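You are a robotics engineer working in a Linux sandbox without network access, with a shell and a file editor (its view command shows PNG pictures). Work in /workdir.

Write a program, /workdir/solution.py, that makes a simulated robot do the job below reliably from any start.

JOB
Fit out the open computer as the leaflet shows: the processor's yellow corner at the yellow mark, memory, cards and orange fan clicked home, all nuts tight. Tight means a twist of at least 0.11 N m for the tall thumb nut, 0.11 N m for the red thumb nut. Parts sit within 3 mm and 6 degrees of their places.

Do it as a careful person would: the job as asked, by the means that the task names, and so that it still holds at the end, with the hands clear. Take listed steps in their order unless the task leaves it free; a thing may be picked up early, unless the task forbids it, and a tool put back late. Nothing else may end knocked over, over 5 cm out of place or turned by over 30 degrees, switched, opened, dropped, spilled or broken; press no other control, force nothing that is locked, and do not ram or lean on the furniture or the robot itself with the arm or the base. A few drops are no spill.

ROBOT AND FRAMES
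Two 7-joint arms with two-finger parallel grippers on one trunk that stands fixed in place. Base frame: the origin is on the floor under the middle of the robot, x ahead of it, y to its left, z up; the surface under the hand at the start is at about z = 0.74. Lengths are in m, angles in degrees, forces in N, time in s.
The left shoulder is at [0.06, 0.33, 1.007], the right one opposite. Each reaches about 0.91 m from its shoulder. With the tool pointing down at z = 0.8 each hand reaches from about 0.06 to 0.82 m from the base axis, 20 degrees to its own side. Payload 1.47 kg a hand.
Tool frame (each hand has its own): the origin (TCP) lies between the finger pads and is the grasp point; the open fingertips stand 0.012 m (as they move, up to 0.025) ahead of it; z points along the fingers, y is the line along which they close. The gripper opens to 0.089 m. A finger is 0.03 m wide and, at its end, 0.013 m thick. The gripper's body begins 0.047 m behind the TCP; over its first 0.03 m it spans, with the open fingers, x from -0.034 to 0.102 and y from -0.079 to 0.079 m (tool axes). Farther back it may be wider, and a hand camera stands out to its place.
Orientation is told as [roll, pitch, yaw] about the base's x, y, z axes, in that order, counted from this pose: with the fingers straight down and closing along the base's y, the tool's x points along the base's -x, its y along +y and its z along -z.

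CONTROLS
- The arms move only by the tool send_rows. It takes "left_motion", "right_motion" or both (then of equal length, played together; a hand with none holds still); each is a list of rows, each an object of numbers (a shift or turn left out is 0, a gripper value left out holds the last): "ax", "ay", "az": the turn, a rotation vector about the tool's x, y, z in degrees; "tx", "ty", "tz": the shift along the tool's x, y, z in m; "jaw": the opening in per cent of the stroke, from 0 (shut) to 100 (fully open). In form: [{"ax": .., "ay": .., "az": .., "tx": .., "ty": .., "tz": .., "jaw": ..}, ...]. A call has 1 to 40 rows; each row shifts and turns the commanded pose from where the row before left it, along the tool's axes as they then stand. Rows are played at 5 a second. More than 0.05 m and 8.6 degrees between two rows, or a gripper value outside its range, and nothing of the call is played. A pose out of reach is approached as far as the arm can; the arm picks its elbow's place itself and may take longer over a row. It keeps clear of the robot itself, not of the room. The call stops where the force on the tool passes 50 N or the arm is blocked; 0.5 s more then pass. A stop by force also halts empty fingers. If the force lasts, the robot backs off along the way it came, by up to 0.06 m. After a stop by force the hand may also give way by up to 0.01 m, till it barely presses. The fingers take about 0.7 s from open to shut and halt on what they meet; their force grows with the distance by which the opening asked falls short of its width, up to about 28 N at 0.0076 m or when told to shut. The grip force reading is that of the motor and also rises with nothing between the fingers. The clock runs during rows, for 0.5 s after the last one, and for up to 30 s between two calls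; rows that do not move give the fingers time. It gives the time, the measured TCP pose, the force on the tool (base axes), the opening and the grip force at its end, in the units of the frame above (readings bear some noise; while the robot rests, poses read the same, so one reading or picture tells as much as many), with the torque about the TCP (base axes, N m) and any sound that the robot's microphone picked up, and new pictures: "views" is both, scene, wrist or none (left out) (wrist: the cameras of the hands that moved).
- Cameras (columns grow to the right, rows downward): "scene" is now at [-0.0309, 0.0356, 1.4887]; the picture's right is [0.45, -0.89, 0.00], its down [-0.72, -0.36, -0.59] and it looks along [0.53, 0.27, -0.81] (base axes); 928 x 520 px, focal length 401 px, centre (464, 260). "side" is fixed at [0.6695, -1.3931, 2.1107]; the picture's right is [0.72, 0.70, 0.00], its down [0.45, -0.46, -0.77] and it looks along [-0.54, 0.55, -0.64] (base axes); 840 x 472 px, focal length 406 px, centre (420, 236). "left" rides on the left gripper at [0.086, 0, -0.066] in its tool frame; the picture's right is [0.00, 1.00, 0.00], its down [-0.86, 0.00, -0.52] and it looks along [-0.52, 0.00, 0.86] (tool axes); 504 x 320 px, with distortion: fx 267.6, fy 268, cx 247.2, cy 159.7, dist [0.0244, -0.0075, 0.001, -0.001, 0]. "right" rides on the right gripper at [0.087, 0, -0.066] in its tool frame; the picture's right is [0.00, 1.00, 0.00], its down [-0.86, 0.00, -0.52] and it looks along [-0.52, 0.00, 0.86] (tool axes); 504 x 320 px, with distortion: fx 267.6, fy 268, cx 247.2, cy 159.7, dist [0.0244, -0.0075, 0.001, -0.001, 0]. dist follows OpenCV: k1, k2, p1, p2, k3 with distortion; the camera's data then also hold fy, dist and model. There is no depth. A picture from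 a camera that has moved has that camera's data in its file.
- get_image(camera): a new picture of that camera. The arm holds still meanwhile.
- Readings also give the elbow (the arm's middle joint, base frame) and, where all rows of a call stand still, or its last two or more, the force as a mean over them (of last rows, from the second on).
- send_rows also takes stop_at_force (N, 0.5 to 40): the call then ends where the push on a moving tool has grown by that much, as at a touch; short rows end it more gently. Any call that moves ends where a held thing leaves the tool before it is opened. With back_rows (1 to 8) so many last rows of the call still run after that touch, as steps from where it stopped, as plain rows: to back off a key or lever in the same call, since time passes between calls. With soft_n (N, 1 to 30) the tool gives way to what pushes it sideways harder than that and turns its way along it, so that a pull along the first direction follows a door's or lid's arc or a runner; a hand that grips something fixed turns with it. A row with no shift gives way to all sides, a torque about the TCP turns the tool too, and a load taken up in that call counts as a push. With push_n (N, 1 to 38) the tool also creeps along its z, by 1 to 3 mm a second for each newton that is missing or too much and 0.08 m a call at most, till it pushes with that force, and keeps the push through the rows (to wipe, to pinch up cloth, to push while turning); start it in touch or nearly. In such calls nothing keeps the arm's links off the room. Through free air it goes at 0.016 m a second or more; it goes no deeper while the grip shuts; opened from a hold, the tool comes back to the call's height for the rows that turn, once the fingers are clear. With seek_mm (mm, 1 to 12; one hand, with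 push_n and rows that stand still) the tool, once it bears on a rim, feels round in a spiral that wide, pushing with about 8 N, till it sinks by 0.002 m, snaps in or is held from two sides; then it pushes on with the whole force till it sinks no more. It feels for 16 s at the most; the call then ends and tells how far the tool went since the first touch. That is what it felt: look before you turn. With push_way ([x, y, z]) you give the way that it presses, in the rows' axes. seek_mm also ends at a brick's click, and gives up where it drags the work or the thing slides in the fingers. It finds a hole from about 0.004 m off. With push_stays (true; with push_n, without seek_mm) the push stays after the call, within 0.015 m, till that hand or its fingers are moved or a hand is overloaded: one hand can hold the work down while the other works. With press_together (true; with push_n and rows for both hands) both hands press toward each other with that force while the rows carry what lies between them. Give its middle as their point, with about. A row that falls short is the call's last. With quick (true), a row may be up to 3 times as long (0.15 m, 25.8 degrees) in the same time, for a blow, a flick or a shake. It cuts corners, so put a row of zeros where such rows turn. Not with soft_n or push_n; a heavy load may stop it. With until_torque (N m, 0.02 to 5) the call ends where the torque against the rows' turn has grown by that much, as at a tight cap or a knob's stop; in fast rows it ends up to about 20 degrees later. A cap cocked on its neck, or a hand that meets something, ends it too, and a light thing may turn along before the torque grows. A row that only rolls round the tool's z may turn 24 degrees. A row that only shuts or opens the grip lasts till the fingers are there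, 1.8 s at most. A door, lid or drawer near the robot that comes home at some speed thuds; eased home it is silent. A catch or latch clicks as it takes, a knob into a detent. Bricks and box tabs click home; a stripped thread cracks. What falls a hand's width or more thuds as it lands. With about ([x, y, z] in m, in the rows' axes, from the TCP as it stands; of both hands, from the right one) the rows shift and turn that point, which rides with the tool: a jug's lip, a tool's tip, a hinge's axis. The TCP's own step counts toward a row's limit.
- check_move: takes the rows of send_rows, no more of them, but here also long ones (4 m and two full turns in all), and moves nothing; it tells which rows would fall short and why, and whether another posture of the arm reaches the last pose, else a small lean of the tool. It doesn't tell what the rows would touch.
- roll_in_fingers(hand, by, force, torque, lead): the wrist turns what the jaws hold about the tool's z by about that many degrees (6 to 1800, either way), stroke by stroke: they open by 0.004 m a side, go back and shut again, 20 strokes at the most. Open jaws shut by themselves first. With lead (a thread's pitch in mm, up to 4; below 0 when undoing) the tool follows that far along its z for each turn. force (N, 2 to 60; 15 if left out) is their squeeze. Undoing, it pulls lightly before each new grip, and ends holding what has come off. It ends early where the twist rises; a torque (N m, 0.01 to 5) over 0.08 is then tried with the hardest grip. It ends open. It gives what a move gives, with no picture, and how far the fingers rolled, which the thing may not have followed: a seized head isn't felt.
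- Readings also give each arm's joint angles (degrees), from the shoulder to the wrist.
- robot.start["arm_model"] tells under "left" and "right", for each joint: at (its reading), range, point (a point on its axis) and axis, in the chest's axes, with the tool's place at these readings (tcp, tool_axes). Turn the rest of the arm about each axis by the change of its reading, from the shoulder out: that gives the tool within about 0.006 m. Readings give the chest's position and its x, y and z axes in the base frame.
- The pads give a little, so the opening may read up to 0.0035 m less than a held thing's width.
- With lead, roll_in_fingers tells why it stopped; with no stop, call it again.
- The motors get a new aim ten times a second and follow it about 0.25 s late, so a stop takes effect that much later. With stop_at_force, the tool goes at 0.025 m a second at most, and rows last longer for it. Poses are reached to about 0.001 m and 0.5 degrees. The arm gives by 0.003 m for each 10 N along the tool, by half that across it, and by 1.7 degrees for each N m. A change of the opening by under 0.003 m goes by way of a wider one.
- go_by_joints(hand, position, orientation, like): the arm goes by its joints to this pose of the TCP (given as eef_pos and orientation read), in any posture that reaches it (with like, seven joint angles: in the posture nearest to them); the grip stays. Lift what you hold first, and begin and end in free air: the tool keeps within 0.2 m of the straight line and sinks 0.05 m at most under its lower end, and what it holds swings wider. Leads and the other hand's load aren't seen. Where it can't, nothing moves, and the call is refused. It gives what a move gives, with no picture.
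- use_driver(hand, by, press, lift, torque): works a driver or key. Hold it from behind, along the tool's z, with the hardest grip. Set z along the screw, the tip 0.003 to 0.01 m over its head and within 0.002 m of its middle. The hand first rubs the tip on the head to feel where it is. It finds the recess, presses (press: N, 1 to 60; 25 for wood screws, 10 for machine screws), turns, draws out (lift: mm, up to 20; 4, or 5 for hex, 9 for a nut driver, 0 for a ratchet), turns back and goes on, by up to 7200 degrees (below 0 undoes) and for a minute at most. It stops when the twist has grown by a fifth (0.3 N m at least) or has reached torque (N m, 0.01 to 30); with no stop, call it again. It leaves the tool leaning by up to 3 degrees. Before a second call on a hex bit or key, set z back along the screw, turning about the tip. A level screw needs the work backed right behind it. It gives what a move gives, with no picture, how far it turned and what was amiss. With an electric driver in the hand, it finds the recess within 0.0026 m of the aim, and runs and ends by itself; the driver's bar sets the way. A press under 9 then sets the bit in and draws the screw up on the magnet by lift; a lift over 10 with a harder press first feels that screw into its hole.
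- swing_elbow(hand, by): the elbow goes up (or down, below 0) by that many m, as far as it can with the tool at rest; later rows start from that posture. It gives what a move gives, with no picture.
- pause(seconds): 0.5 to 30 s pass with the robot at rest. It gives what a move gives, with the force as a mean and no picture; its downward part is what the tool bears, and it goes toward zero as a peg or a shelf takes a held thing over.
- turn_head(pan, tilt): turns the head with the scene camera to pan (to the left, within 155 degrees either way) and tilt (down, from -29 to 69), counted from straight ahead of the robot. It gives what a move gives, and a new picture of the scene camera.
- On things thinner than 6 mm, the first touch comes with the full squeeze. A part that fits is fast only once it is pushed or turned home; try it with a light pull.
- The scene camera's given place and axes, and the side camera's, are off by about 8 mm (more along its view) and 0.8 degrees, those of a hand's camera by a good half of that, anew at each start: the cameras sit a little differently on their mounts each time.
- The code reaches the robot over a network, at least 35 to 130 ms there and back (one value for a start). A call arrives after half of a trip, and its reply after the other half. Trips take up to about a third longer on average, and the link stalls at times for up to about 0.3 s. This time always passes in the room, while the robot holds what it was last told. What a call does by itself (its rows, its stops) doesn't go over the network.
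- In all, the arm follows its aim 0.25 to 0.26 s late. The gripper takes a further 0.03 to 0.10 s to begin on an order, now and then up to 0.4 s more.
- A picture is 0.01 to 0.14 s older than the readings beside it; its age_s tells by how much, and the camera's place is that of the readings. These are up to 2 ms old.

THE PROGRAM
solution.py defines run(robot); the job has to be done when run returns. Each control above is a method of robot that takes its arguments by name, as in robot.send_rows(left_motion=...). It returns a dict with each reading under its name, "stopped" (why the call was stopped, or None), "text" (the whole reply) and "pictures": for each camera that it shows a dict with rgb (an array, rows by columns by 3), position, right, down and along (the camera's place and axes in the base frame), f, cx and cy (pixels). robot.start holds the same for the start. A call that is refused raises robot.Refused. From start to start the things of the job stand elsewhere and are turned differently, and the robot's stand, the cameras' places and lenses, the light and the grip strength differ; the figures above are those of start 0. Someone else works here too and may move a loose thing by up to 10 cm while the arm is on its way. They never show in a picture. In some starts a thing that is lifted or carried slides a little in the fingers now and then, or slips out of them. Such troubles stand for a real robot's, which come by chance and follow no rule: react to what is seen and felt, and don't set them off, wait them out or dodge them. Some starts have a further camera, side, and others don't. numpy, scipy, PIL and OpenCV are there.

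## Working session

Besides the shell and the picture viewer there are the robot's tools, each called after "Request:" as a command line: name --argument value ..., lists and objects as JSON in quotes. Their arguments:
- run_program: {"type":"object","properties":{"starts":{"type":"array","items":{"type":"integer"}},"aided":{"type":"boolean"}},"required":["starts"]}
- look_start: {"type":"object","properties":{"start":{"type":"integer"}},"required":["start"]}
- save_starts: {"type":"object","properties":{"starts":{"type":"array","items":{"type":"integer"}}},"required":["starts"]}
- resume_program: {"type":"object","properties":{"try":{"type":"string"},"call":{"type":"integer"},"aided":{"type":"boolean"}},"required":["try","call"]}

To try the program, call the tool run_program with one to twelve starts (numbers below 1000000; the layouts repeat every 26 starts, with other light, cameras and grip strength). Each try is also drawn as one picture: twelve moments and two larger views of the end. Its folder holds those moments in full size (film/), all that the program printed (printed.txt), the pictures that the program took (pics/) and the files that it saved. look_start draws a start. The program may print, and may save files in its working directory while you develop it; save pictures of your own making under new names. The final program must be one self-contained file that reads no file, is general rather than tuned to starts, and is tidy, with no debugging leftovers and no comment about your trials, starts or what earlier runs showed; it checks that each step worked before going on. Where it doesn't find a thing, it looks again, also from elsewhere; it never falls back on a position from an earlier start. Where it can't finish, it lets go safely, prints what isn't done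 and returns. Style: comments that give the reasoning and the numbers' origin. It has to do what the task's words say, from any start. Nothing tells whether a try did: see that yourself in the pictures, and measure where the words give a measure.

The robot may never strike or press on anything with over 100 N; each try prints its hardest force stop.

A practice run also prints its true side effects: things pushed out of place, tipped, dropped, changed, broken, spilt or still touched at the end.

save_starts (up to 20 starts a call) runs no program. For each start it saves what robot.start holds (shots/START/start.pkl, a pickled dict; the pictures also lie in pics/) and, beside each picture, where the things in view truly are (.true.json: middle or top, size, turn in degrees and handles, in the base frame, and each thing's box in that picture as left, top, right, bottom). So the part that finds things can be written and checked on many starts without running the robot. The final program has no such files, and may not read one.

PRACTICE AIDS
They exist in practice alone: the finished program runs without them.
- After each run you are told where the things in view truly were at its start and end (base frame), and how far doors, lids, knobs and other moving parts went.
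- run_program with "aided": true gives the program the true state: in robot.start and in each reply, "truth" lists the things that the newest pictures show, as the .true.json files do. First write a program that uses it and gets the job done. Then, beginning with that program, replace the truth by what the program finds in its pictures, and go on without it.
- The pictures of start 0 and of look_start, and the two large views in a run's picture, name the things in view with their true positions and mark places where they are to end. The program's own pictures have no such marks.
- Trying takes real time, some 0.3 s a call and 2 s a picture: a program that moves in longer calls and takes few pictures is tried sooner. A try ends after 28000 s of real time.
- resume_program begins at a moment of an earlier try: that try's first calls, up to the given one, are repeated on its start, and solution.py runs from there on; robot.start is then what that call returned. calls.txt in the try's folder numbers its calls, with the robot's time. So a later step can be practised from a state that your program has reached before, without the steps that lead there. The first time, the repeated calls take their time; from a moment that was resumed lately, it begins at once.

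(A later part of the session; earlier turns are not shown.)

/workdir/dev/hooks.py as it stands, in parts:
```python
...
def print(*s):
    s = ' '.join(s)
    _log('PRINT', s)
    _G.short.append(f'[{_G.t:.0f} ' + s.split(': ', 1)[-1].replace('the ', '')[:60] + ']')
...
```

Request:
run_program --starts '[524,525,526,527,528,535,541,542,548,549]' --aided false

```text
start 524: the program ran to its end; ended at 2329 s after 836 calls; force stops 1, the hardest at 50 N; side effects: none; picture: runs/037_start524/film.png
truly, at the start (base frame, m): open computer case middle [0.464, 0.252, 0.787], turned -95.0 degrees; processor middle [0.584, -0.115, 0.754], turned -171.0 degrees; heat sink middle [0.537, 0.02, 0.757], turned -9.0 degrees; disk drive middle [0.561, 0.546, 0.787], turned -95.0 degrees; disk drive middle [0.603, 0.542, 0.787], turned -95.0 degrees; disk drive middle [0.645, 0.539, 0.787], turned -95.0 degrees; clamp bar middle [0.335, 0.556, 0.745], turned -101.0 degrees; case fan middle [0.355, 0.019, 0.77], turned -81.0 degrees; case fan middle [0.342, -0.04, 0.77], turned -93.0 degrees; power supply middle [0.448, -0.148, 0.781], turned -66.0 degrees; tall thumb nut middle [0.644, 0.141, 0.763], turned 72.0 degrees; tall thumb nut middle [0.646, -0.021, 0.773], turned 85.0 degrees; orange fan middle [0.563, -0.075, 0.749], turned -86.0 degrees; memory stick middle [0.394, 0.56, 0.768], turned -5.0 degrees; memory stick middle [0.436, 0.557, 0.768], turned -5.0 degrees; graphics card middle [0.564, 0.674, 0.748], turned -162.0 degrees
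truly, at the end (base frame, m): open computer case middle [0.464, 0.251, 0.787], turned -95.0 degrees; processor middle [0.479, 0.33, 0.757], turned -95.0 degrees; heat sink middle [0.479, 0.33, 0.777], turned 86.0 degrees; disk drive middle [0.526, 0.151, 0.782], turned -95.0 degrees; disk drive middle [0.502, 0.153, 0.782], turned 85.0 degrees; disk drive middle [0.55, 0.15, 0.782], turned -95.0 degrees; clamp bar middle [0.528, 0.18, 0.822], turned -5.0 degrees; case fan middle [0.362, 0.138, 0.777], turned 86.0 degrees; case fan middle [0.438, 0.132, 0.777], turned -95.0 degrees; power supply middle [0.572, 0.324, 0.788], turned -95.0 degrees; tall thumb nut middle [0.474, 0.281, 0.79], turned 19.0 degrees; tall thumb nut middle [0.482, 0.381, 0.79], turned 55.0 degrees; orange fan middle [0.479, 0.33, 0.8], turned 85.0 degrees; memory stick middle [0.472, 0.252, 0.771], turned -95.0 degrees; memory stick middle [0.47, 0.228, 0.771], turned 85.0 degrees; graphics card middle [0.397, 0.345, 0.786], turned -95.0 degrees
processor: the processor slipped out of the fingers
orange fan: the orange fan slipped out of the fingers
memory stick: the memory stick slipped out of the fingers
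clamp bar: the clamp bar slipped out of the fingers
All parts are in their places and all nuts are tight.

start 525: the program ran to its end; ended at 2161 s after 782 calls; force stops 0; side effects: none; picture: runs/037_start525/film.png
truly, at the start (base frame, m): open computer case middle [0.425, 0.29, 0.787], turned -90.0 degrees; processor middle [0.65, -0.078, 0.749], turned -162.0 degrees; heat sink middle [0.446, -0.006, 0.757], turned 0.0 degrees; disk drive middle [0.525, 0.623, 0.787], turned -89.0 degrees; disk drive middle [0.567, 0.624, 0.787], turned -89.0 degrees; disk drive middle [0.609, 0.625, 0.787], turned -89.0 degrees; clamp bar middle [0.282, 0.571, 0.745], turned -92.0 degrees; case fan middle [0.284, 0.025, 0.77], turned -8.0 degrees; case fan middle [0.371, 0.091, 0.77], turned 100.0 degrees; power supply middle [0.376, -0.073, 0.781], turned -1.0 degrees; tall thumb nut middle [0.495, 0.092, 0.763], turned -96.0 degrees; tall thumb nut middle [0.709, 0.138, 0.763], turned -37.0 degrees; orange fan middle [0.523, -0.098, 0.749], turned 120.0 degrees; memory stick middle [0.357, 0.619, 0.768], turned 1.0 degrees; memory stick middle [0.399, 0.62, 0.768], turned 1.0 degrees; graphics card middle [0.476, 0.63, 0.784], turned -89.0 degrees
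truly, at the end (base frame, m): open computer case middle [0.425, 0.289, 0.787], turned -90.0 degrees; heat sink middle [0.433, 0.37, 0.777], turned 90.0 degrees; disk drive middle [0.471, 0.195, 0.782], turned 90.0 degrees; disk drive middle [0.518, 0.194, 0.782], turned 90.0 degrees; disk drive middle [0.495, 0.195, 0.782], turned 90.0 degrees; clamp bar middle [0.494, 0.223, 0.822], turned 180.0 degrees; case fan middle [0.409, 0.167, 0.777], turned -90.0 degrees; case fan middle [0.332, 0.168, 0.777], turned 90.0 degrees; power supply middle [0.526, 0.37, 0.788], turned 90.0 degrees; tall thumb nut middle [0.433, 0.32, 0.79], turned -20.0 degrees; tall thumb nut middle [0.433, 0.42, 0.79], turned 79.0 degrees; orange fan middle [0.433, 0.37, 0.8], turned -90.0 degrees; memory stick middle [0.433, 0.267, 0.771], turned 90.0 degrees; memory stick middle [0.433, 0.291, 0.771], turned -90.0 degrees; graphics card middle [0.351, 0.377, 0.786], turned -90.0 degrees; network card middle [0.307, 0.414, 0.786], turned -90.0 degrees
processor: the processor stands otherwise than it did
processor: the processor slipped out of the fingers
processor: the processor stands otherwise than it did
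processor: the processor stands otherwise than it did
case fan: the case fan slipped out of the fingers
All parts are in their places and all nuts are tight.

start 526: the program ran to its end; ended at 3410 s after 1461 calls; force stops 0; side effects: pc fan0 on the floor; picture: runs/037_start526/film.png
truly, at the start (base frame, m): open computer case middle [0.487, 0.243, 0.787], turned -90.0 degrees; processor middle [0.562, -0.141, 0.758], turned 148.0 degrees; heat sink middle [0.489, -0.008, 0.757], turned 0.0 degrees; disk drive middle [0.57, 0.529, 0.787], turned -85.0 degrees; disk drive middle [0.611, 0.533, 0.787], turned -85.0 degrees; disk drive middle [0.653, 0.537, 0.787], turned -85.0 degrees; clamp bar middle [0.33, 0.498, 0.745], turned 84.0 degrees; case fan middle [0.347, 0.017, 0.77], turned -81.0 degrees; case fan middle [0.373, -0.033, 0.77], turned -90.0 degrees; power supply middle [0.387, -0.148, 0.781], turned 57.0 degrees; tall thumb nut middle [0.773, 0.073, 0.763], turned 93.0 degrees; tall thumb nut middle [0.581, -0.019, 0.763], turned 36.0 degrees; orange fan middle [0.547, -0.103, 0.749], turned -101.0 degrees; memory stick middle [0.402, 0.513, 0.768], turned 5.0 degrees; memory stick middle [0.444, 0.517, 0.768], turned 5.0 degrees; graphics card middle [0.52, 0.532, 0.784], turned -85.0 degrees
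truly, at the end (base frame, m): open computer case middle [0.487, 0.243, 0.787], turned -90.0 degrees; processor middle [0.496, 0.323, 0.757], turned -90.0 degrees; heat sink middle [0.496, 0.324, 0.777], turned 90.0 degrees; disk drive middle [0.569, 0.529, 0.787], turned -85.0 degrees; disk drive middle [0.61, 0.532, 0.787], turned -85.0 degrees; disk drive middle [0.652, 0.536, 0.787], turned -85.0 degrees; clamp bar middle [0.33, 0.498, 0.745], turned 84.0 degrees; case fan middle [0.201, -0.182, 0.03], turned -60.0 degrees; case fan middle [0.47, 0.122, 0.777], turned -91.0 degrees; power supply middle [0.387, -0.148, 0.781], turned 57.0 degrees; tall thumb nut middle [0.495, 0.273, 0.79], turned 160.0 degrees; orange fan middle [0.496, 0.324, 0.8], turned 0.0 degrees; memory stick middle [0.495, 0.244, 0.771], turned -90.0 degrees; memory stick middle [0.495, 0.22, 0.771], turned 89.0 degrees; graphics card middle [0.413, 0.331, 0.786], turned -90.0 degrees; network card middle [0.369, 0.368, 0.786], turned -90.0 degrees
tall thumb nut: the tall thumb nut slipped out of the fingers
case fan: the case fan slipped out of the fingers
case fan: the case fan is nowhere to be seen
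case fan: the case fan is nowhere to be seen
case fan: the case fan is nowhere to be seen
case fan: the case fan is nowhere to be seen
case fan: the case fan is nowhere to be seen
case fan: the case fan is nowhere to be seen
case fan: the case fan is nowhere to be seen
case fan: the case fan is nowhere to be seen
case fan: the case fan is nowhere to be seen
case fan: the case fan is nowhere to be seen
case fan: the case fan is nowhere to be seen
case fan: the case fan is nowhere to be seen
case fan: the case fan is nowhere to be seen
case fan: the case fan is nowhere to be seen
case fan: the case fan is nowhere to be seen
case fan: the case fan is nowhere to be seen
case fan: the case fan is nowhere to be seen
case fan: the case fan is nowhere to be seen
case fan: the case fan is nowhere to be seen
Stopped because the case fan could not be put in. Not done: case fan, disk drive, disk drive, disk drive, clamp bar, red thumb nut, red thumb nut, power supply

start 527: the program ran to its end; ended at 1985 s after 697 calls; force stops 0; side effects: none; picture: runs/037_start527/film.png
truly, at the start (base frame, m): open computer case middle [0.516, 0.26, 0.787], turned -86.0 degrees; processor middle [0.806, -0.097, 0.742], turned 139.0 degrees; heat sink middle [0.564, 0.003, 0.757], turned -6.0 degrees; disk drive middle [0.603, 0.544, 0.787], turned -88.0 degrees; disk drive middle [0.645, 0.546, 0.787], turned -88.0 degrees; disk drive middle [0.687, 0.547, 0.787], turned -88.0 degrees; clamp bar middle [0.389, 0.594, 0.745], turned -89.0 degrees; case fan middle [0.413, 0.017, 0.77], turned 44.0 degrees; case fan middle [0.401, -0.057, 0.77], turned -96.0 degrees; power supply middle [0.493, -0.151, 0.781], turned 70.0 degrees; tall thumb nut middle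 [0.701, 0.154, 0.763], turned -23.0 degrees; tall thumb nut middle [0.896, 0.083, 0.763], turned -168.0 degrees; orange fan middle [0.592, -0.105, 0.749], turned -75.0 degrees; memory stick middle [0.435, 0.539, 0.768], turned 2.0 degrees; memory stick middle [0.477, 0.541, 0.768], turned 2.0 degrees; graphics card middle [0.554, 0.551, 0.784], turned -88.0 degrees
truly, at the end (base frame, m): open computer case middle [0.516, 0.259, 0.787], turned -86.0 degrees; heat sink middle [0.519, 0.34, 0.777], turned -85.0 degrees; disk drive middle [0.594, 0.171, 0.782], turned 94.0 degrees; disk drive middle [0.57, 0.168, 0.782], turned -86.0 degrees; disk drive middle [0.618, 0.172, 0.782], turned -86.0 degrees; clamp bar middle [0.592, 0.199, 0.822], turned -175.0 degrees; case fan middle [0.434, 0.131, 0.777], turned -85.0 degrees; case fan middle [0.51, 0.137, 0.777], turned 94.0 degrees; power supply middle [0.611, 0.348, 0.788], turned -86.0 degrees; tall thumb nut middle [0.522, 0.29, 0.79], turned -59.0 degrees; tall thumb nut middle [0.514, 0.39, 0.79], turned -93.0 degrees; orange fan middle [0.519, 0.34, 0.8], turned 5.0 degrees; memory stick middle [0.524, 0.261, 0.771], turned -86.0 degrees; memory stick middle [0.526, 0.237, 0.771], turned 95.0 degrees; graphics card middle [0.435, 0.341, 0.786], turned -86.0 degrees; network card middle [0.389, 0.374, 0.786], turned -86.0 degrees
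All parts are in their places and all nuts are tight.

start 528: the program ran to its end; ended at 2290 s after 758 calls; force stops 0; side effects: none; picture: runs/037_start528/film.png
truly, at the start (base frame, m): open computer case middle [0.452, 0.229, 0.787], turned -89.0 degrees; processor middle [0.736, -0.125, 0.742], turned 100.0 degrees; heat sink middle [0.548, 0.006, 0.757], turned -9.0 degrees; disk drive middle [0.575, 0.505, 0.787], turned -89.0 degrees; disk drive middle [0.617, 0.506, 0.787], turned -89.0 degrees; disk drive middle [0.659, 0.507, 0.787], turned -89.0 degrees; clamp bar middle [0.346, 0.503, 0.745], turned -74.0 degrees; case fan middle [0.391, 0.024, 0.77], turned -101.0 degrees; case fan middle [0.365, -0.026, 0.77], turned -90.0 degrees; power supply middle [0.428, -0.137, 0.781], turned 63.0 degrees; tall thumb nut middle [0.731, 0.04, 0.763], turned 56.0 degrees; tall thumb nut middle [0.746, 0.081, 0.763], turned -167.0 degrees; orange fan middle [0.561, -0.094, 0.749], turned -100.0 degrees; memory stick middle [0.407, 0.502, 0.768], turned 1.0 degrees; memory stick middle [0.449, 0.503, 0.768], turned 1.0 degrees; graphics card middle [0.526, 0.512, 0.784], turned -89.0 degrees
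truly, at the end (base frame, m): open computer case middle [0.451, 0.229, 0.787], turned -89.0 degrees; heat sink middle [0.458, 0.309, 0.777], turned 91.0 degrees; disk drive middle [0.523, 0.135, 0.782], turned -89.0 degrees; disk drive middle [0.547, 0.137, 0.782], turned -89.0 degrees; disk drive middle [0.498, 0.135, 0.782], turned 91.0 degrees; clamp bar middle [0.523, 0.164, 0.822], turned 1.0 degrees; case fan middle [0.438, 0.108, 0.777], turned 91.0 degrees; case fan middle [0.362, 0.106, 0.777], turned 91.0 degrees; power supply middle [0.553, 0.313, 0.788], turned 91.0 degrees; tall thumb nut middle [0.459, 0.26, 0.79], turned -21.0 degrees; tall thumb nut middle [0.457, 0.36, 0.79], turned -131.0 degrees; orange fan middle [0.458, 0.309, 0.8], turned -179.0 degrees; memory stick middle [0.459, 0.231, 0.771], turned 91.0 degrees; memory stick middle [0.46, 0.207, 0.771], turned 91.0 degrees; graphics card middle [0.375, 0.316, 0.786], turned -89.0 degrees; network card middle [0.331, 0.352, 0.786], turned -89.0 degrees
graphics card: the graphics card met something above its place
All parts are in their places and all nuts are tight.

start 535: the program ran to its end; ended at 2047 s after 670 calls; force stops 0; side effects: none; picture: runs/037_start535/film.png
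truly, at the start (base frame, m): open computer case middle [0.461, 0.251, 0.787], turned -87.0 degrees; processor middle [0.539, -0.095, 0.761], turned 46.0 degrees; heat sink middle [0.559, -0.005, 0.757], turned -163.0 degrees; disk drive middle [0.555, 0.545, 0.787], turned -89.0 degrees; disk drive middle [0.597, 0.545, 0.787], turned -89.0 degrees; disk drive middle [0.639, 0.546, 0.787], turned -89.0 degrees; clamp bar middle [0.338, 0.502, 0.745], turned -84.0 degrees; case fan middle [0.448, -0.029, 0.77], turned -95.0 degrees; case fan middle [0.423, 0.018, 0.77], turned -92.0 degrees; power supply middle [0.402, -0.147, 0.781], turned -64.0 degrees; tall thumb nut middle [0.644, 0.241, 0.763], turned -40.0 degrees; tall thumb nut middle [0.717, -0.074, 0.763], turned 119.0 degrees; orange fan middle [0.513, -0.103, 0.749], turned -171.0 degrees; memory stick middle [0.387, 0.542, 0.768], turned 1.0 degrees; memory stick middle [0.429, 0.542, 0.768], turned 1.0 degrees; graphics card middle [0.529, 0.681, 0.748], turned 160.0 degrees
truly, at the end (base frame, m): open computer case middle [0.461, 0.25, 0.787], turned -87.0 degrees; heat sink middle [0.464, 0.331, 0.777], turned 93.0 degrees; disk drive middle [0.536, 0.16, 0.782], turned 93.0 degrees; disk drive middle [0.512, 0.158, 0.782], turned 93.0 degrees; disk drive middle [0.56, 0.161, 0.782], turned 93.0 degrees; clamp bar middle [0.535, 0.187, 0.822], turned -177.0 degrees; case fan middle [0.452, 0.129, 0.777], turned 93.0 degrees; case fan middle [0.376, 0.124, 0.777], turned 93.0 degrees; power supply middle [0.558, 0.338, 0.788], turned 93.0 degrees; tall thumb nut middle [0.467, 0.281, 0.79], turned 12.0 degrees; orange fan middle [0.464, 0.331, 0.8], turned -177.0 degrees; memory stick middle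 [0.469, 0.252, 0.771], turned -87.0 degrees; memory stick middle [0.47, 0.228, 0.771], turned 93.0 degrees; graphics card middle [0.382, 0.334, 0.786], turned -87.0 degrees; network card middle [0.336, 0.368, 0.786], turned -87.0 degrees; red thumb nut middle [0.486, 0.185, 0.837], turned 107.0 degrees
All parts are in their places and all nuts are tight.

start 541: the program ran to its end; ended at 2813 s after 1009 calls; force stops 0; side effects: pc board was pushed out of place; picture: runs/037_start541/film.png
truly, at the start (base frame, m): open computer case middle [0.463, 0.237, 0.787], turned -91.0 degrees; processor middle [0.654, -0.169, 0.742], turned 136.0 degrees; heat sink middle [0.566, -0.012, 0.757], turned 95.0 degrees; disk drive middle [0.568, 0.545, 0.787], turned -89.0 degrees; disk drive middle [0.61, 0.546, 0.787], turned -89.0 degrees; disk drive middle [0.652, 0.546, 0.787], turned -89.0 degrees; clamp bar middle [0.354, 0.534, 0.745], turned -88.0 degrees; case fan middle [0.373, 0.006, 0.77], turned -92.0 degrees; case fan middle [0.475, 0.005, 0.77], turned 152.0 degrees; power supply middle [0.389, -0.159, 0.781], turned -101.0 degrees; tall thumb nut middle [0.64, 0.208, 0.763], turned 124.0 degrees; tall thumb nut middle [0.761, -0.027, 0.763], turned 52.0 degrees; orange fan middle [0.54, -0.12, 0.749], turned 92.0 degrees; memory stick middle [0.4, 0.543, 0.768], turned 1.0 degrees; memory stick middle [0.442, 0.543, 0.768], turned 1.0 degrees; graphics card middle [0.519, 0.552, 0.784], turned -89.0 degrees
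truly, at the end (base frame, m): open computer case middle [0.464, 0.239, 0.787], turned -90.0 degrees; heat sink middle [0.472, 0.319, 0.777], turned 90.0 degrees; disk drive middle [0.558, 0.144, 0.782], turned -90.0 degrees; disk drive middle [0.51, 0.144, 0.782], turned -90.0 degrees; disk drive middle [0.534, 0.144, 0.782], turned -90.0 degrees; clamp bar middle [0.534, 0.173, 0.822], turned 0.0 degrees; case fan middle [0.448, 0.117, 0.777], turned 90.0 degrees; case fan middle [0.372, 0.118, 0.777], turned -90.0 degrees; power supply middle [0.565, 0.319, 0.788], turned -90.0 degrees; tall thumb nut middle [0.472, 0.269, 0.79], turned 28.0 degrees; tall thumb nut middle [0.472, 0.369, 0.79], turned -173.0 degrees; orange fan middle [0.472, 0.319, 0.8], turned 90.0 degrees; memory stick middle [0.472, 0.216, 0.771], turned 90.0 degrees; memory stick middle [0.472, 0.24, 0.771], turned -90.0 degrees; graphics card middle [0.389, 0.327, 0.786], turned -90.0 degrees; network card middle [0.346, 0.363, 0.786], turned -90.0 degrees
processor: the fingers met something before they were round the processor
processor: the fingers met something before they were round the processor
processor: the fingers met something before they were round the processor
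heat sink: the heat sink slipped out of the fingers
network card: the network card met something above its place
case fan: the case fan slipped out of the fingers
clamp bar: the clamp bar slipped out of the fingers
power supply: the power supply slipped out of the fingers
All parts are in their places and all nuts are tight.

start 542: the program ran to its end; ended at 2006 s after 666 calls; force stops 0; side effects: none; picture: runs/037_start542/film.png
truly, at the start (base frame, m): open computer case middle [0.425, 0.24, 0.787], turned -90.0 degrees; processor middle [0.663, -0.062, 0.742], turned -44.0 degrees; heat sink middle [0.465, -0.014, 0.757], turned 11.0 degrees; disk drive middle [0.515, 0.543, 0.787], turned -83.0 degrees; disk drive middle [0.557, 0.547, 0.787], turned -83.0 degrees; disk drive middle [0.598, 0.552, 0.787], turned -83.0 degrees; clamp bar middle [0.283, 0.539, 0.745], turned -80.0 degrees; case fan middle [0.318, 0.028, 0.77], turned -96.0 degrees; case fan middle [0.327, -0.041, 0.77], turned -94.0 degrees; power supply middle [0.354, -0.146, 0.781], turned -52.0 degrees; tall thumb nut middle [0.556, 0.045, 0.763], turned 68.0 degrees; tall thumb nut middle [0.562, -0.056, 0.763], turned 121.0 degrees; orange fan middle [0.508, -0.126, 0.749], turned -171.0 degrees; memory stick middle [0.348, 0.523, 0.768], turned 7.0 degrees; memory stick middle [0.39, 0.528, 0.768], turned 7.0 degrees; graphics card middle [0.466, 0.544, 0.784], turned -83.0 degrees
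truly, at the end (base frame, m): open computer case middle [0.424, 0.239, 0.787], turned -90.0 degrees; processor middle [0.433, 0.319, 0.757], turned -90.0 degrees; heat sink middle [0.433, 0.32, 0.777], turned 90.0 degrees; disk drive middle [0.47, 0.144, 0.782], turned -90.0 degrees; disk drive middle [0.495, 0.144, 0.782], turned -90.0 degrees; disk drive middle [0.518, 0.144, 0.782], turned -90.0 degrees; clamp bar middle [0.494, 0.173, 0.822], turned 0.0 degrees; case fan middle [0.409, 0.118, 0.777], turned -90.0 degrees; case fan middle [0.333, 0.118, 0.777], turned -90.0 degrees; power supply middle [0.526, 0.32, 0.788], turned 90.0 degrees; tall thumb nut middle [0.432, 0.27, 0.79], turned 151.0 degrees; tall thumb nut middle [0.432, 0.37, 0.79], turned -47.0 degrees; orange fan middle [0.433, 0.32, 0.8], turned 90.0 degrees; memory stick middle [0.432, 0.217, 0.771], turned 90.0 degrees; memory stick middle [0.432, 0.241, 0.771], turned -90.0 degrees; graphics card middle [0.35, 0.327, 0.786], turned -90.0 degrees
All parts are in their places and all nuts are tight.

start 548: the program ran to its end; ended at 2212 s after 803 calls; force stops 0; side effects: none; picture: runs/037_start548/film.png
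truly, at the start (base frame, m): open computer case middle [0.57, 0.279, 0.787], turned -90.0 degrees; processor middle [0.657, -0.027, 0.761], turned 115.0 degrees; heat sink middle [0.623, 0.063, 0.757], turned -4.0 degrees; disk drive middle [0.672, 0.597, 0.787], turned -85.0 degrees; disk drive middle [0.713, 0.6, 0.787], turned -85.0 degrees; disk drive middle [0.755, 0.604, 0.787], turned -85.0 degrees; clamp bar middle [0.435, 0.585, 0.745], turned 96.0 degrees; case fan middle [0.442, 0.06, 0.77], turned 24.0 degrees; case fan middle [0.52, 0.026, 0.77], turned -6.0 degrees; power supply middle [0.461, -0.07, 0.781], turned 96.0 degrees; tall thumb nut middle [0.748, 0.131, 0.773], turned 35.0 degrees; tall thumb nut middle [0.877, -0.01, 0.763], turned 26.0 degrees; orange fan middle [0.63, -0.031, 0.749], turned -137.0 degrees; memory stick middle [0.504, 0.584, 0.768], turned 5.0 degrees; memory stick middle [0.546, 0.587, 0.768], turned 5.0 degrees; graphics card middle [0.622, 0.601, 0.784], turned -85.0 degrees
truly, at the end (base frame, m): open computer case middle [0.569, 0.278, 0.787], turned -90.0 degrees; heat sink middle [0.577, 0.358, 0.777], turned 90.0 degrees; disk drive middle [0.641, 0.184, 0.782], turned -90.0 degrees; disk drive middle [0.616, 0.184, 0.782], turned 91.0 degrees; disk drive middle [0.664, 0.184, 0.782], turned 90.0 degrees; clamp bar middle [0.639, 0.212, 0.822], turned 0.0 degrees; case fan middle [0.478, 0.157, 0.777], turned 90.0 degrees; case fan middle [0.555, 0.157, 0.777], turned -90.0 degrees; power supply middle [0.671, 0.361, 0.788], turned -90.0 degrees; tall thumb nut middle [0.577, 0.309, 0.79], turned -79.0 degrees; tall thumb nut middle [0.576, 0.409, 0.79], turned -75.0 degrees; orange fan middle [0.577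, 0.358, 0.8], turned -90.0 degrees; memory stick middle [0.577, 0.28, 0.771], turned -89.0 degrees; memory stick middle [0.578, 0.256, 0.771], turned 90.0 degrees; graphics card middle [0.494, 0.366, 0.786], turned -89.0 degrees; network card middle [0.45, 0.402, 0.786], turned -90.0 degrees
processor: the fingers did not shut on the processor as they should
case fan: the case fan is not where it was
All parts are in their places and all nuts are tight.

start 549: the program ran to its end; ended at 1985 s after 703 calls; force stops 0; side effects: none; picture: runs/037_start549/film.png
truly, at the start (base frame, m): open computer case middle [0.481, 0.249, 0.787], turned -88.0 degrees; processor middle [0.675, -0.15, 0.742], turned -42.0 degrees; heat sink middle [0.568, 0.026, 0.757], turned -10.0 degrees; disk drive middle [0.572, 0.548, 0.787], turned -89.0 degrees; disk drive middle [0.614, 0.549, 0.787], turned -89.0 degrees; disk drive middle [0.656, 0.55, 0.787], turned -89.0 degrees; clamp bar middle [0.353, 0.573, 0.745], turned -94.0 degrees; case fan middle [0.33, 0.029, 0.77], turned 112.0 degrees; case fan middle [0.424, 0.006, 0.77], turned -148.0 degrees; power supply middle [0.414, -0.156, 0.781], turned -134.0 degrees; tall thumb nut middle [0.655, 0.214, 0.763], turned -16.0 degrees; tall thumb nut middle [0.709, -0.01, 0.773], turned -97.0 degrees; orange fan middle [0.539, -0.093, 0.749], turned 157.0 degrees; memory stick middle [0.404, 0.544, 0.768], turned 1.0 degrees; memory stick middle [0.446, 0.545, 0.768], turned 1.0 degrees; graphics card middle [0.523, 0.554, 0.784], turned -89.0 degrees
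truly, at the end (base frame, m): open computer case middle [0.481, 0.249, 0.787], turned -88.0 degrees; heat sink middle [0.486, 0.33, 0.777], turned 92.0 degrees; disk drive middle [0.531, 0.155, 0.782], turned 92.0 degrees; disk drive middle [0.578, 0.157, 0.782], turned 92.0 degrees; disk drive middle [0.555, 0.158, 0.782], turned 92.0 degrees; clamp bar middle [0.553, 0.185, 0.822], turned -178.0 degrees; case fan middle [0.47, 0.127, 0.777], turned 92.0 degrees; case fan middle [0.393, 0.124, 0.777], turned -88.0 degrees; power supply middle [0.58, 0.333, 0.788], turned 92.0 degrees; tall thumb nut middle [0.488, 0.28, 0.79], turned -81.0 degrees; tall thumb nut middle [0.484, 0.379, 0.79], turned 54.0 degrees; orange fan middle [0.486, 0.33, 0.8], turned 2.0 degrees; memory stick middle [0.489, 0.251, 0.771], turned -88.0 degrees; memory stick middle [0.49, 0.227, 0.771], turned 92.0 degrees; graphics card middle [0.403, 0.334, 0.786], turned -88.0 degrees; network card middle [0.357, 0.369, 0.786], turned -88.0 degrees
All parts are in their places and all nuts are tight.
```

```bash
cd /workdir; python3 - <<'E'
import glob,os,collections,subprocess
g=collections.defaultdict(list)
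for d in glob.glob('runs/0*_start*'): g[d.split('/')[1][:3]].append(d)
for k in sorted(g)[-22:]:
    try:
        b=[int(subprocess.check_output(['stat','-c','%W',d+'/log.txt'],stderr=subprocess.DEVNULL)) for d in g[k]]; m=[os.path.getmtime(d+'/log.txt') for d in g[k]]
        n=[len(open(d+'/calls.txt').readlines()) for d in g[k]]
        print(k,len(b),'min',round((max(m)-min(b))/60,1),'calls',sum(n),max(n))
    except Exception as e: print(k,len(g[k]),'?')
E
```

```text
003 1 ?
004 1 ?
006 4 ?
007 3 min -570.0 calls 350 126
008 1 min -566.2 calls 79 79
009 1 min -562.9 calls 77 77
022 12 min -38.6 calls 8506 905
026 12 min 35.3 calls 1108 107
027 12 min 63.2 calls 9034 1045
028 1 min 1.5 calls 100 100
029 1 min 0.5 calls 101 101
030 1 min 13.8 calls 518 518
031 1 min 7.5 calls 274 274
032 12 min 67.5 calls 8983 878
033 12 min 70.9 calls 9450 1253
034 10 min 94.8 calls 11916 1556
035 12 min 74.9 calls 9343 990
036 12 min 69.8 calls 8493 994
037 10 ?
```

View /workdir/runs/037_start541/film.png

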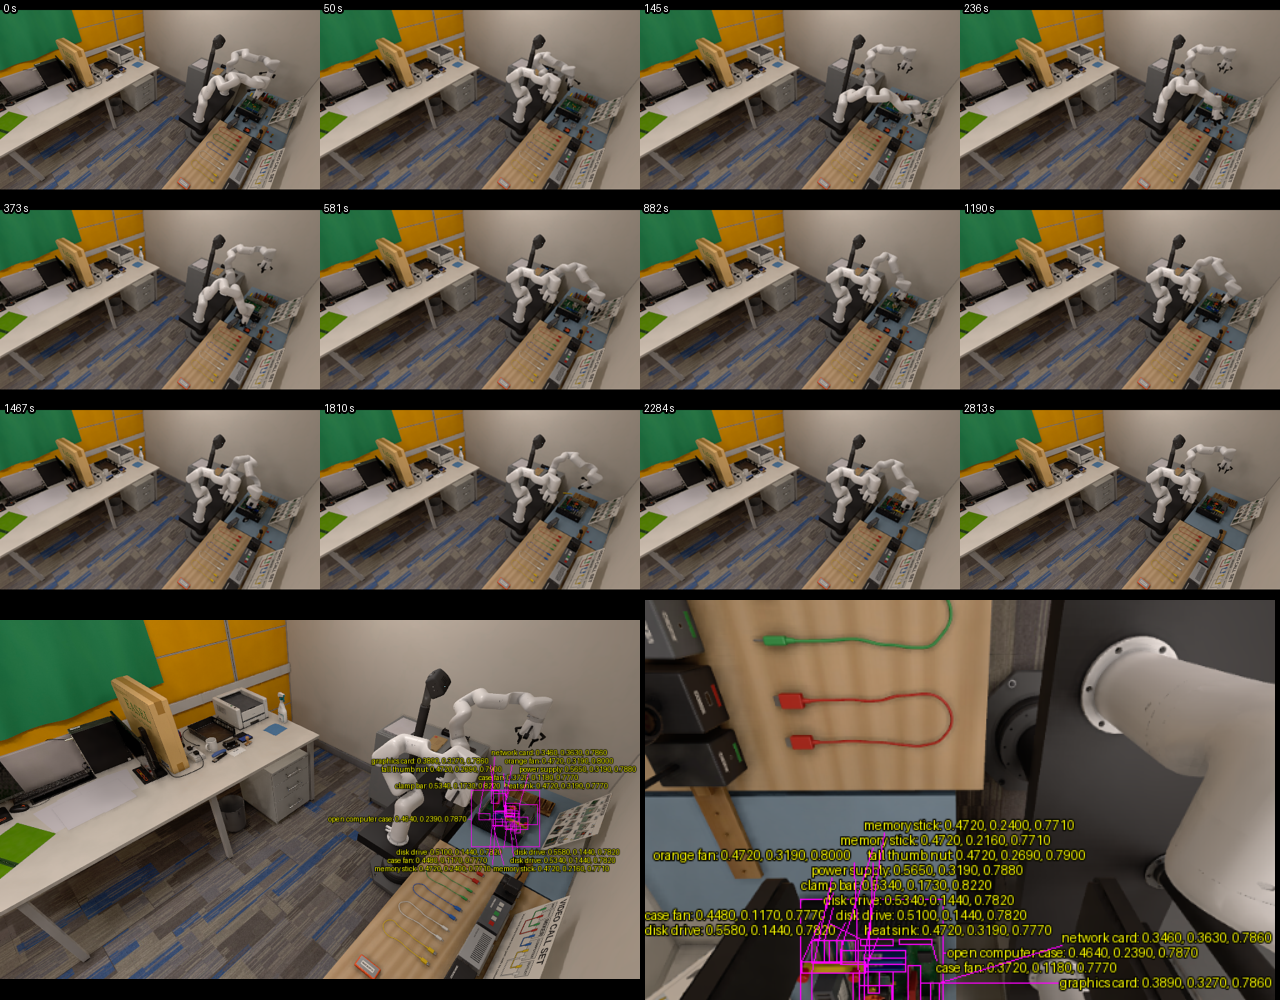

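```bash
cd /workdir; cmp solution.py runs/037_start524/solution.py && echo same; ls runs/037_start541/film | head -20 | tr '\n' ' '; ls runs/037_start541/pics | tail -4; python3 - <<'E'
import glob,cv2,numpy as np
ims=[]
for s in (524,525,527,528,535,541,542,548,549):
    p=sorted(glob.glob(f'runs/037_start{s}/pics/*.png'),key=lambda f:int(f.split('/')[-1].split('_')[0]))
    im=cv2.resize(cv2.imread(p[-1]),(504,320)); cv2.putText(im,str(s),(5,22),0,.8,(0,255,255),2); ims.append(im)
cv2.imwrite('tmp/end037.png',np.vstack([np.hstack(ims[i:i+3]) for i in (0,3,6)]))
E
```

```text
same
00_0s.png 01_50s.png 02_145s.png 03_236s.png 04_373s.png 05_581s.png 06_882s.png 07_1190s.png 08_1467s.png 09_1810s.png 10_2284s.png 11_2813s.png 994_right.json
994_right.png
996_right.json
996_right.png
```

View /workdir/tmp/end037.png

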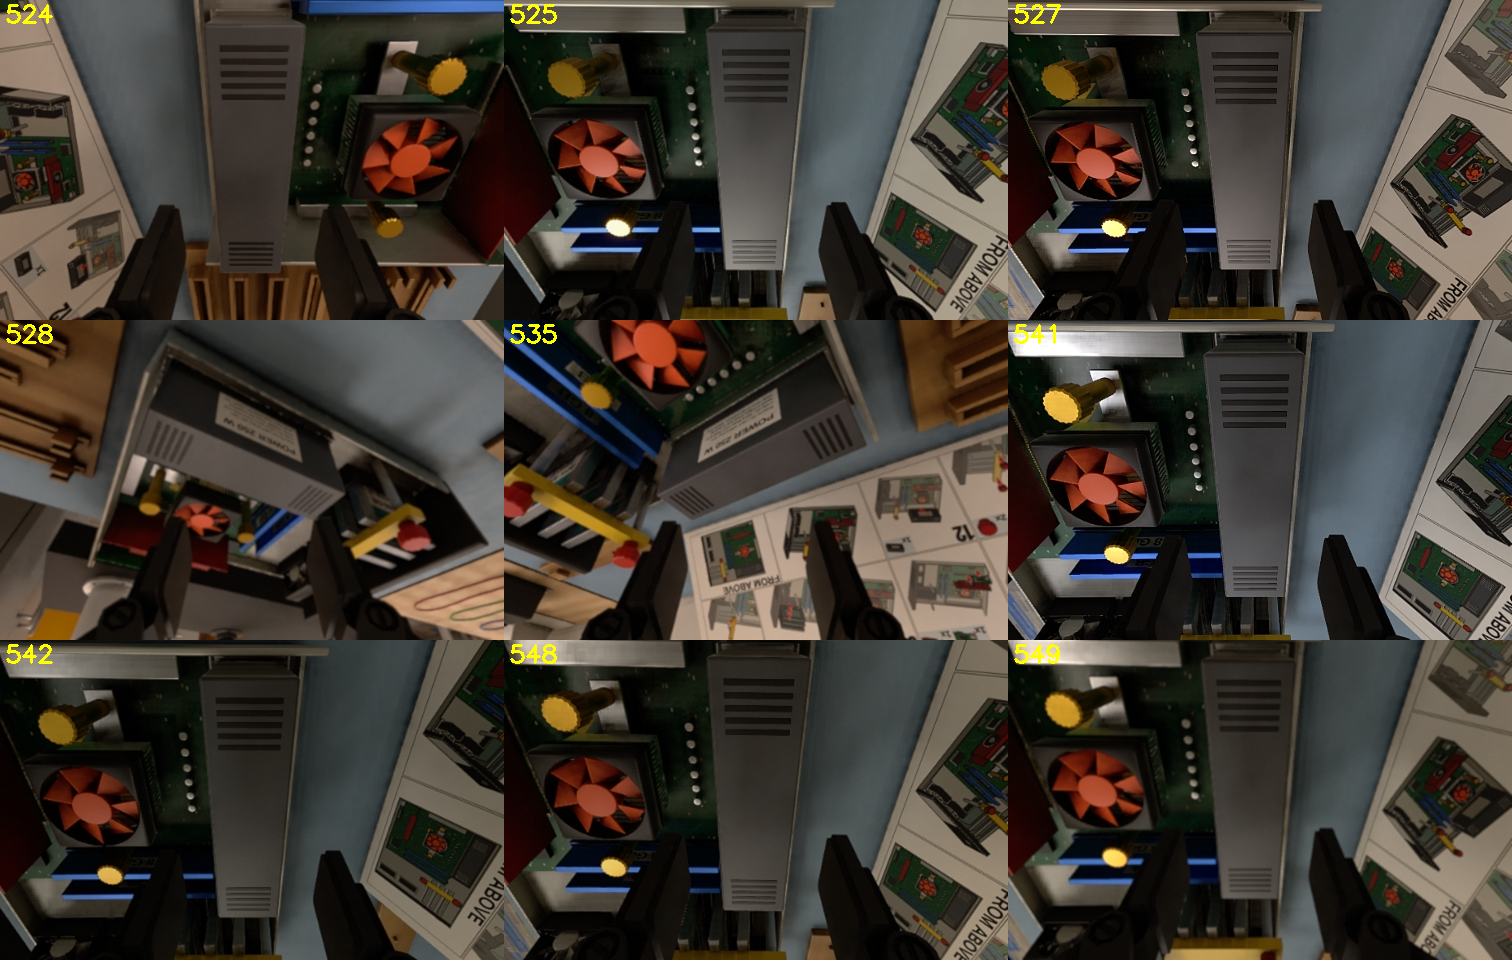

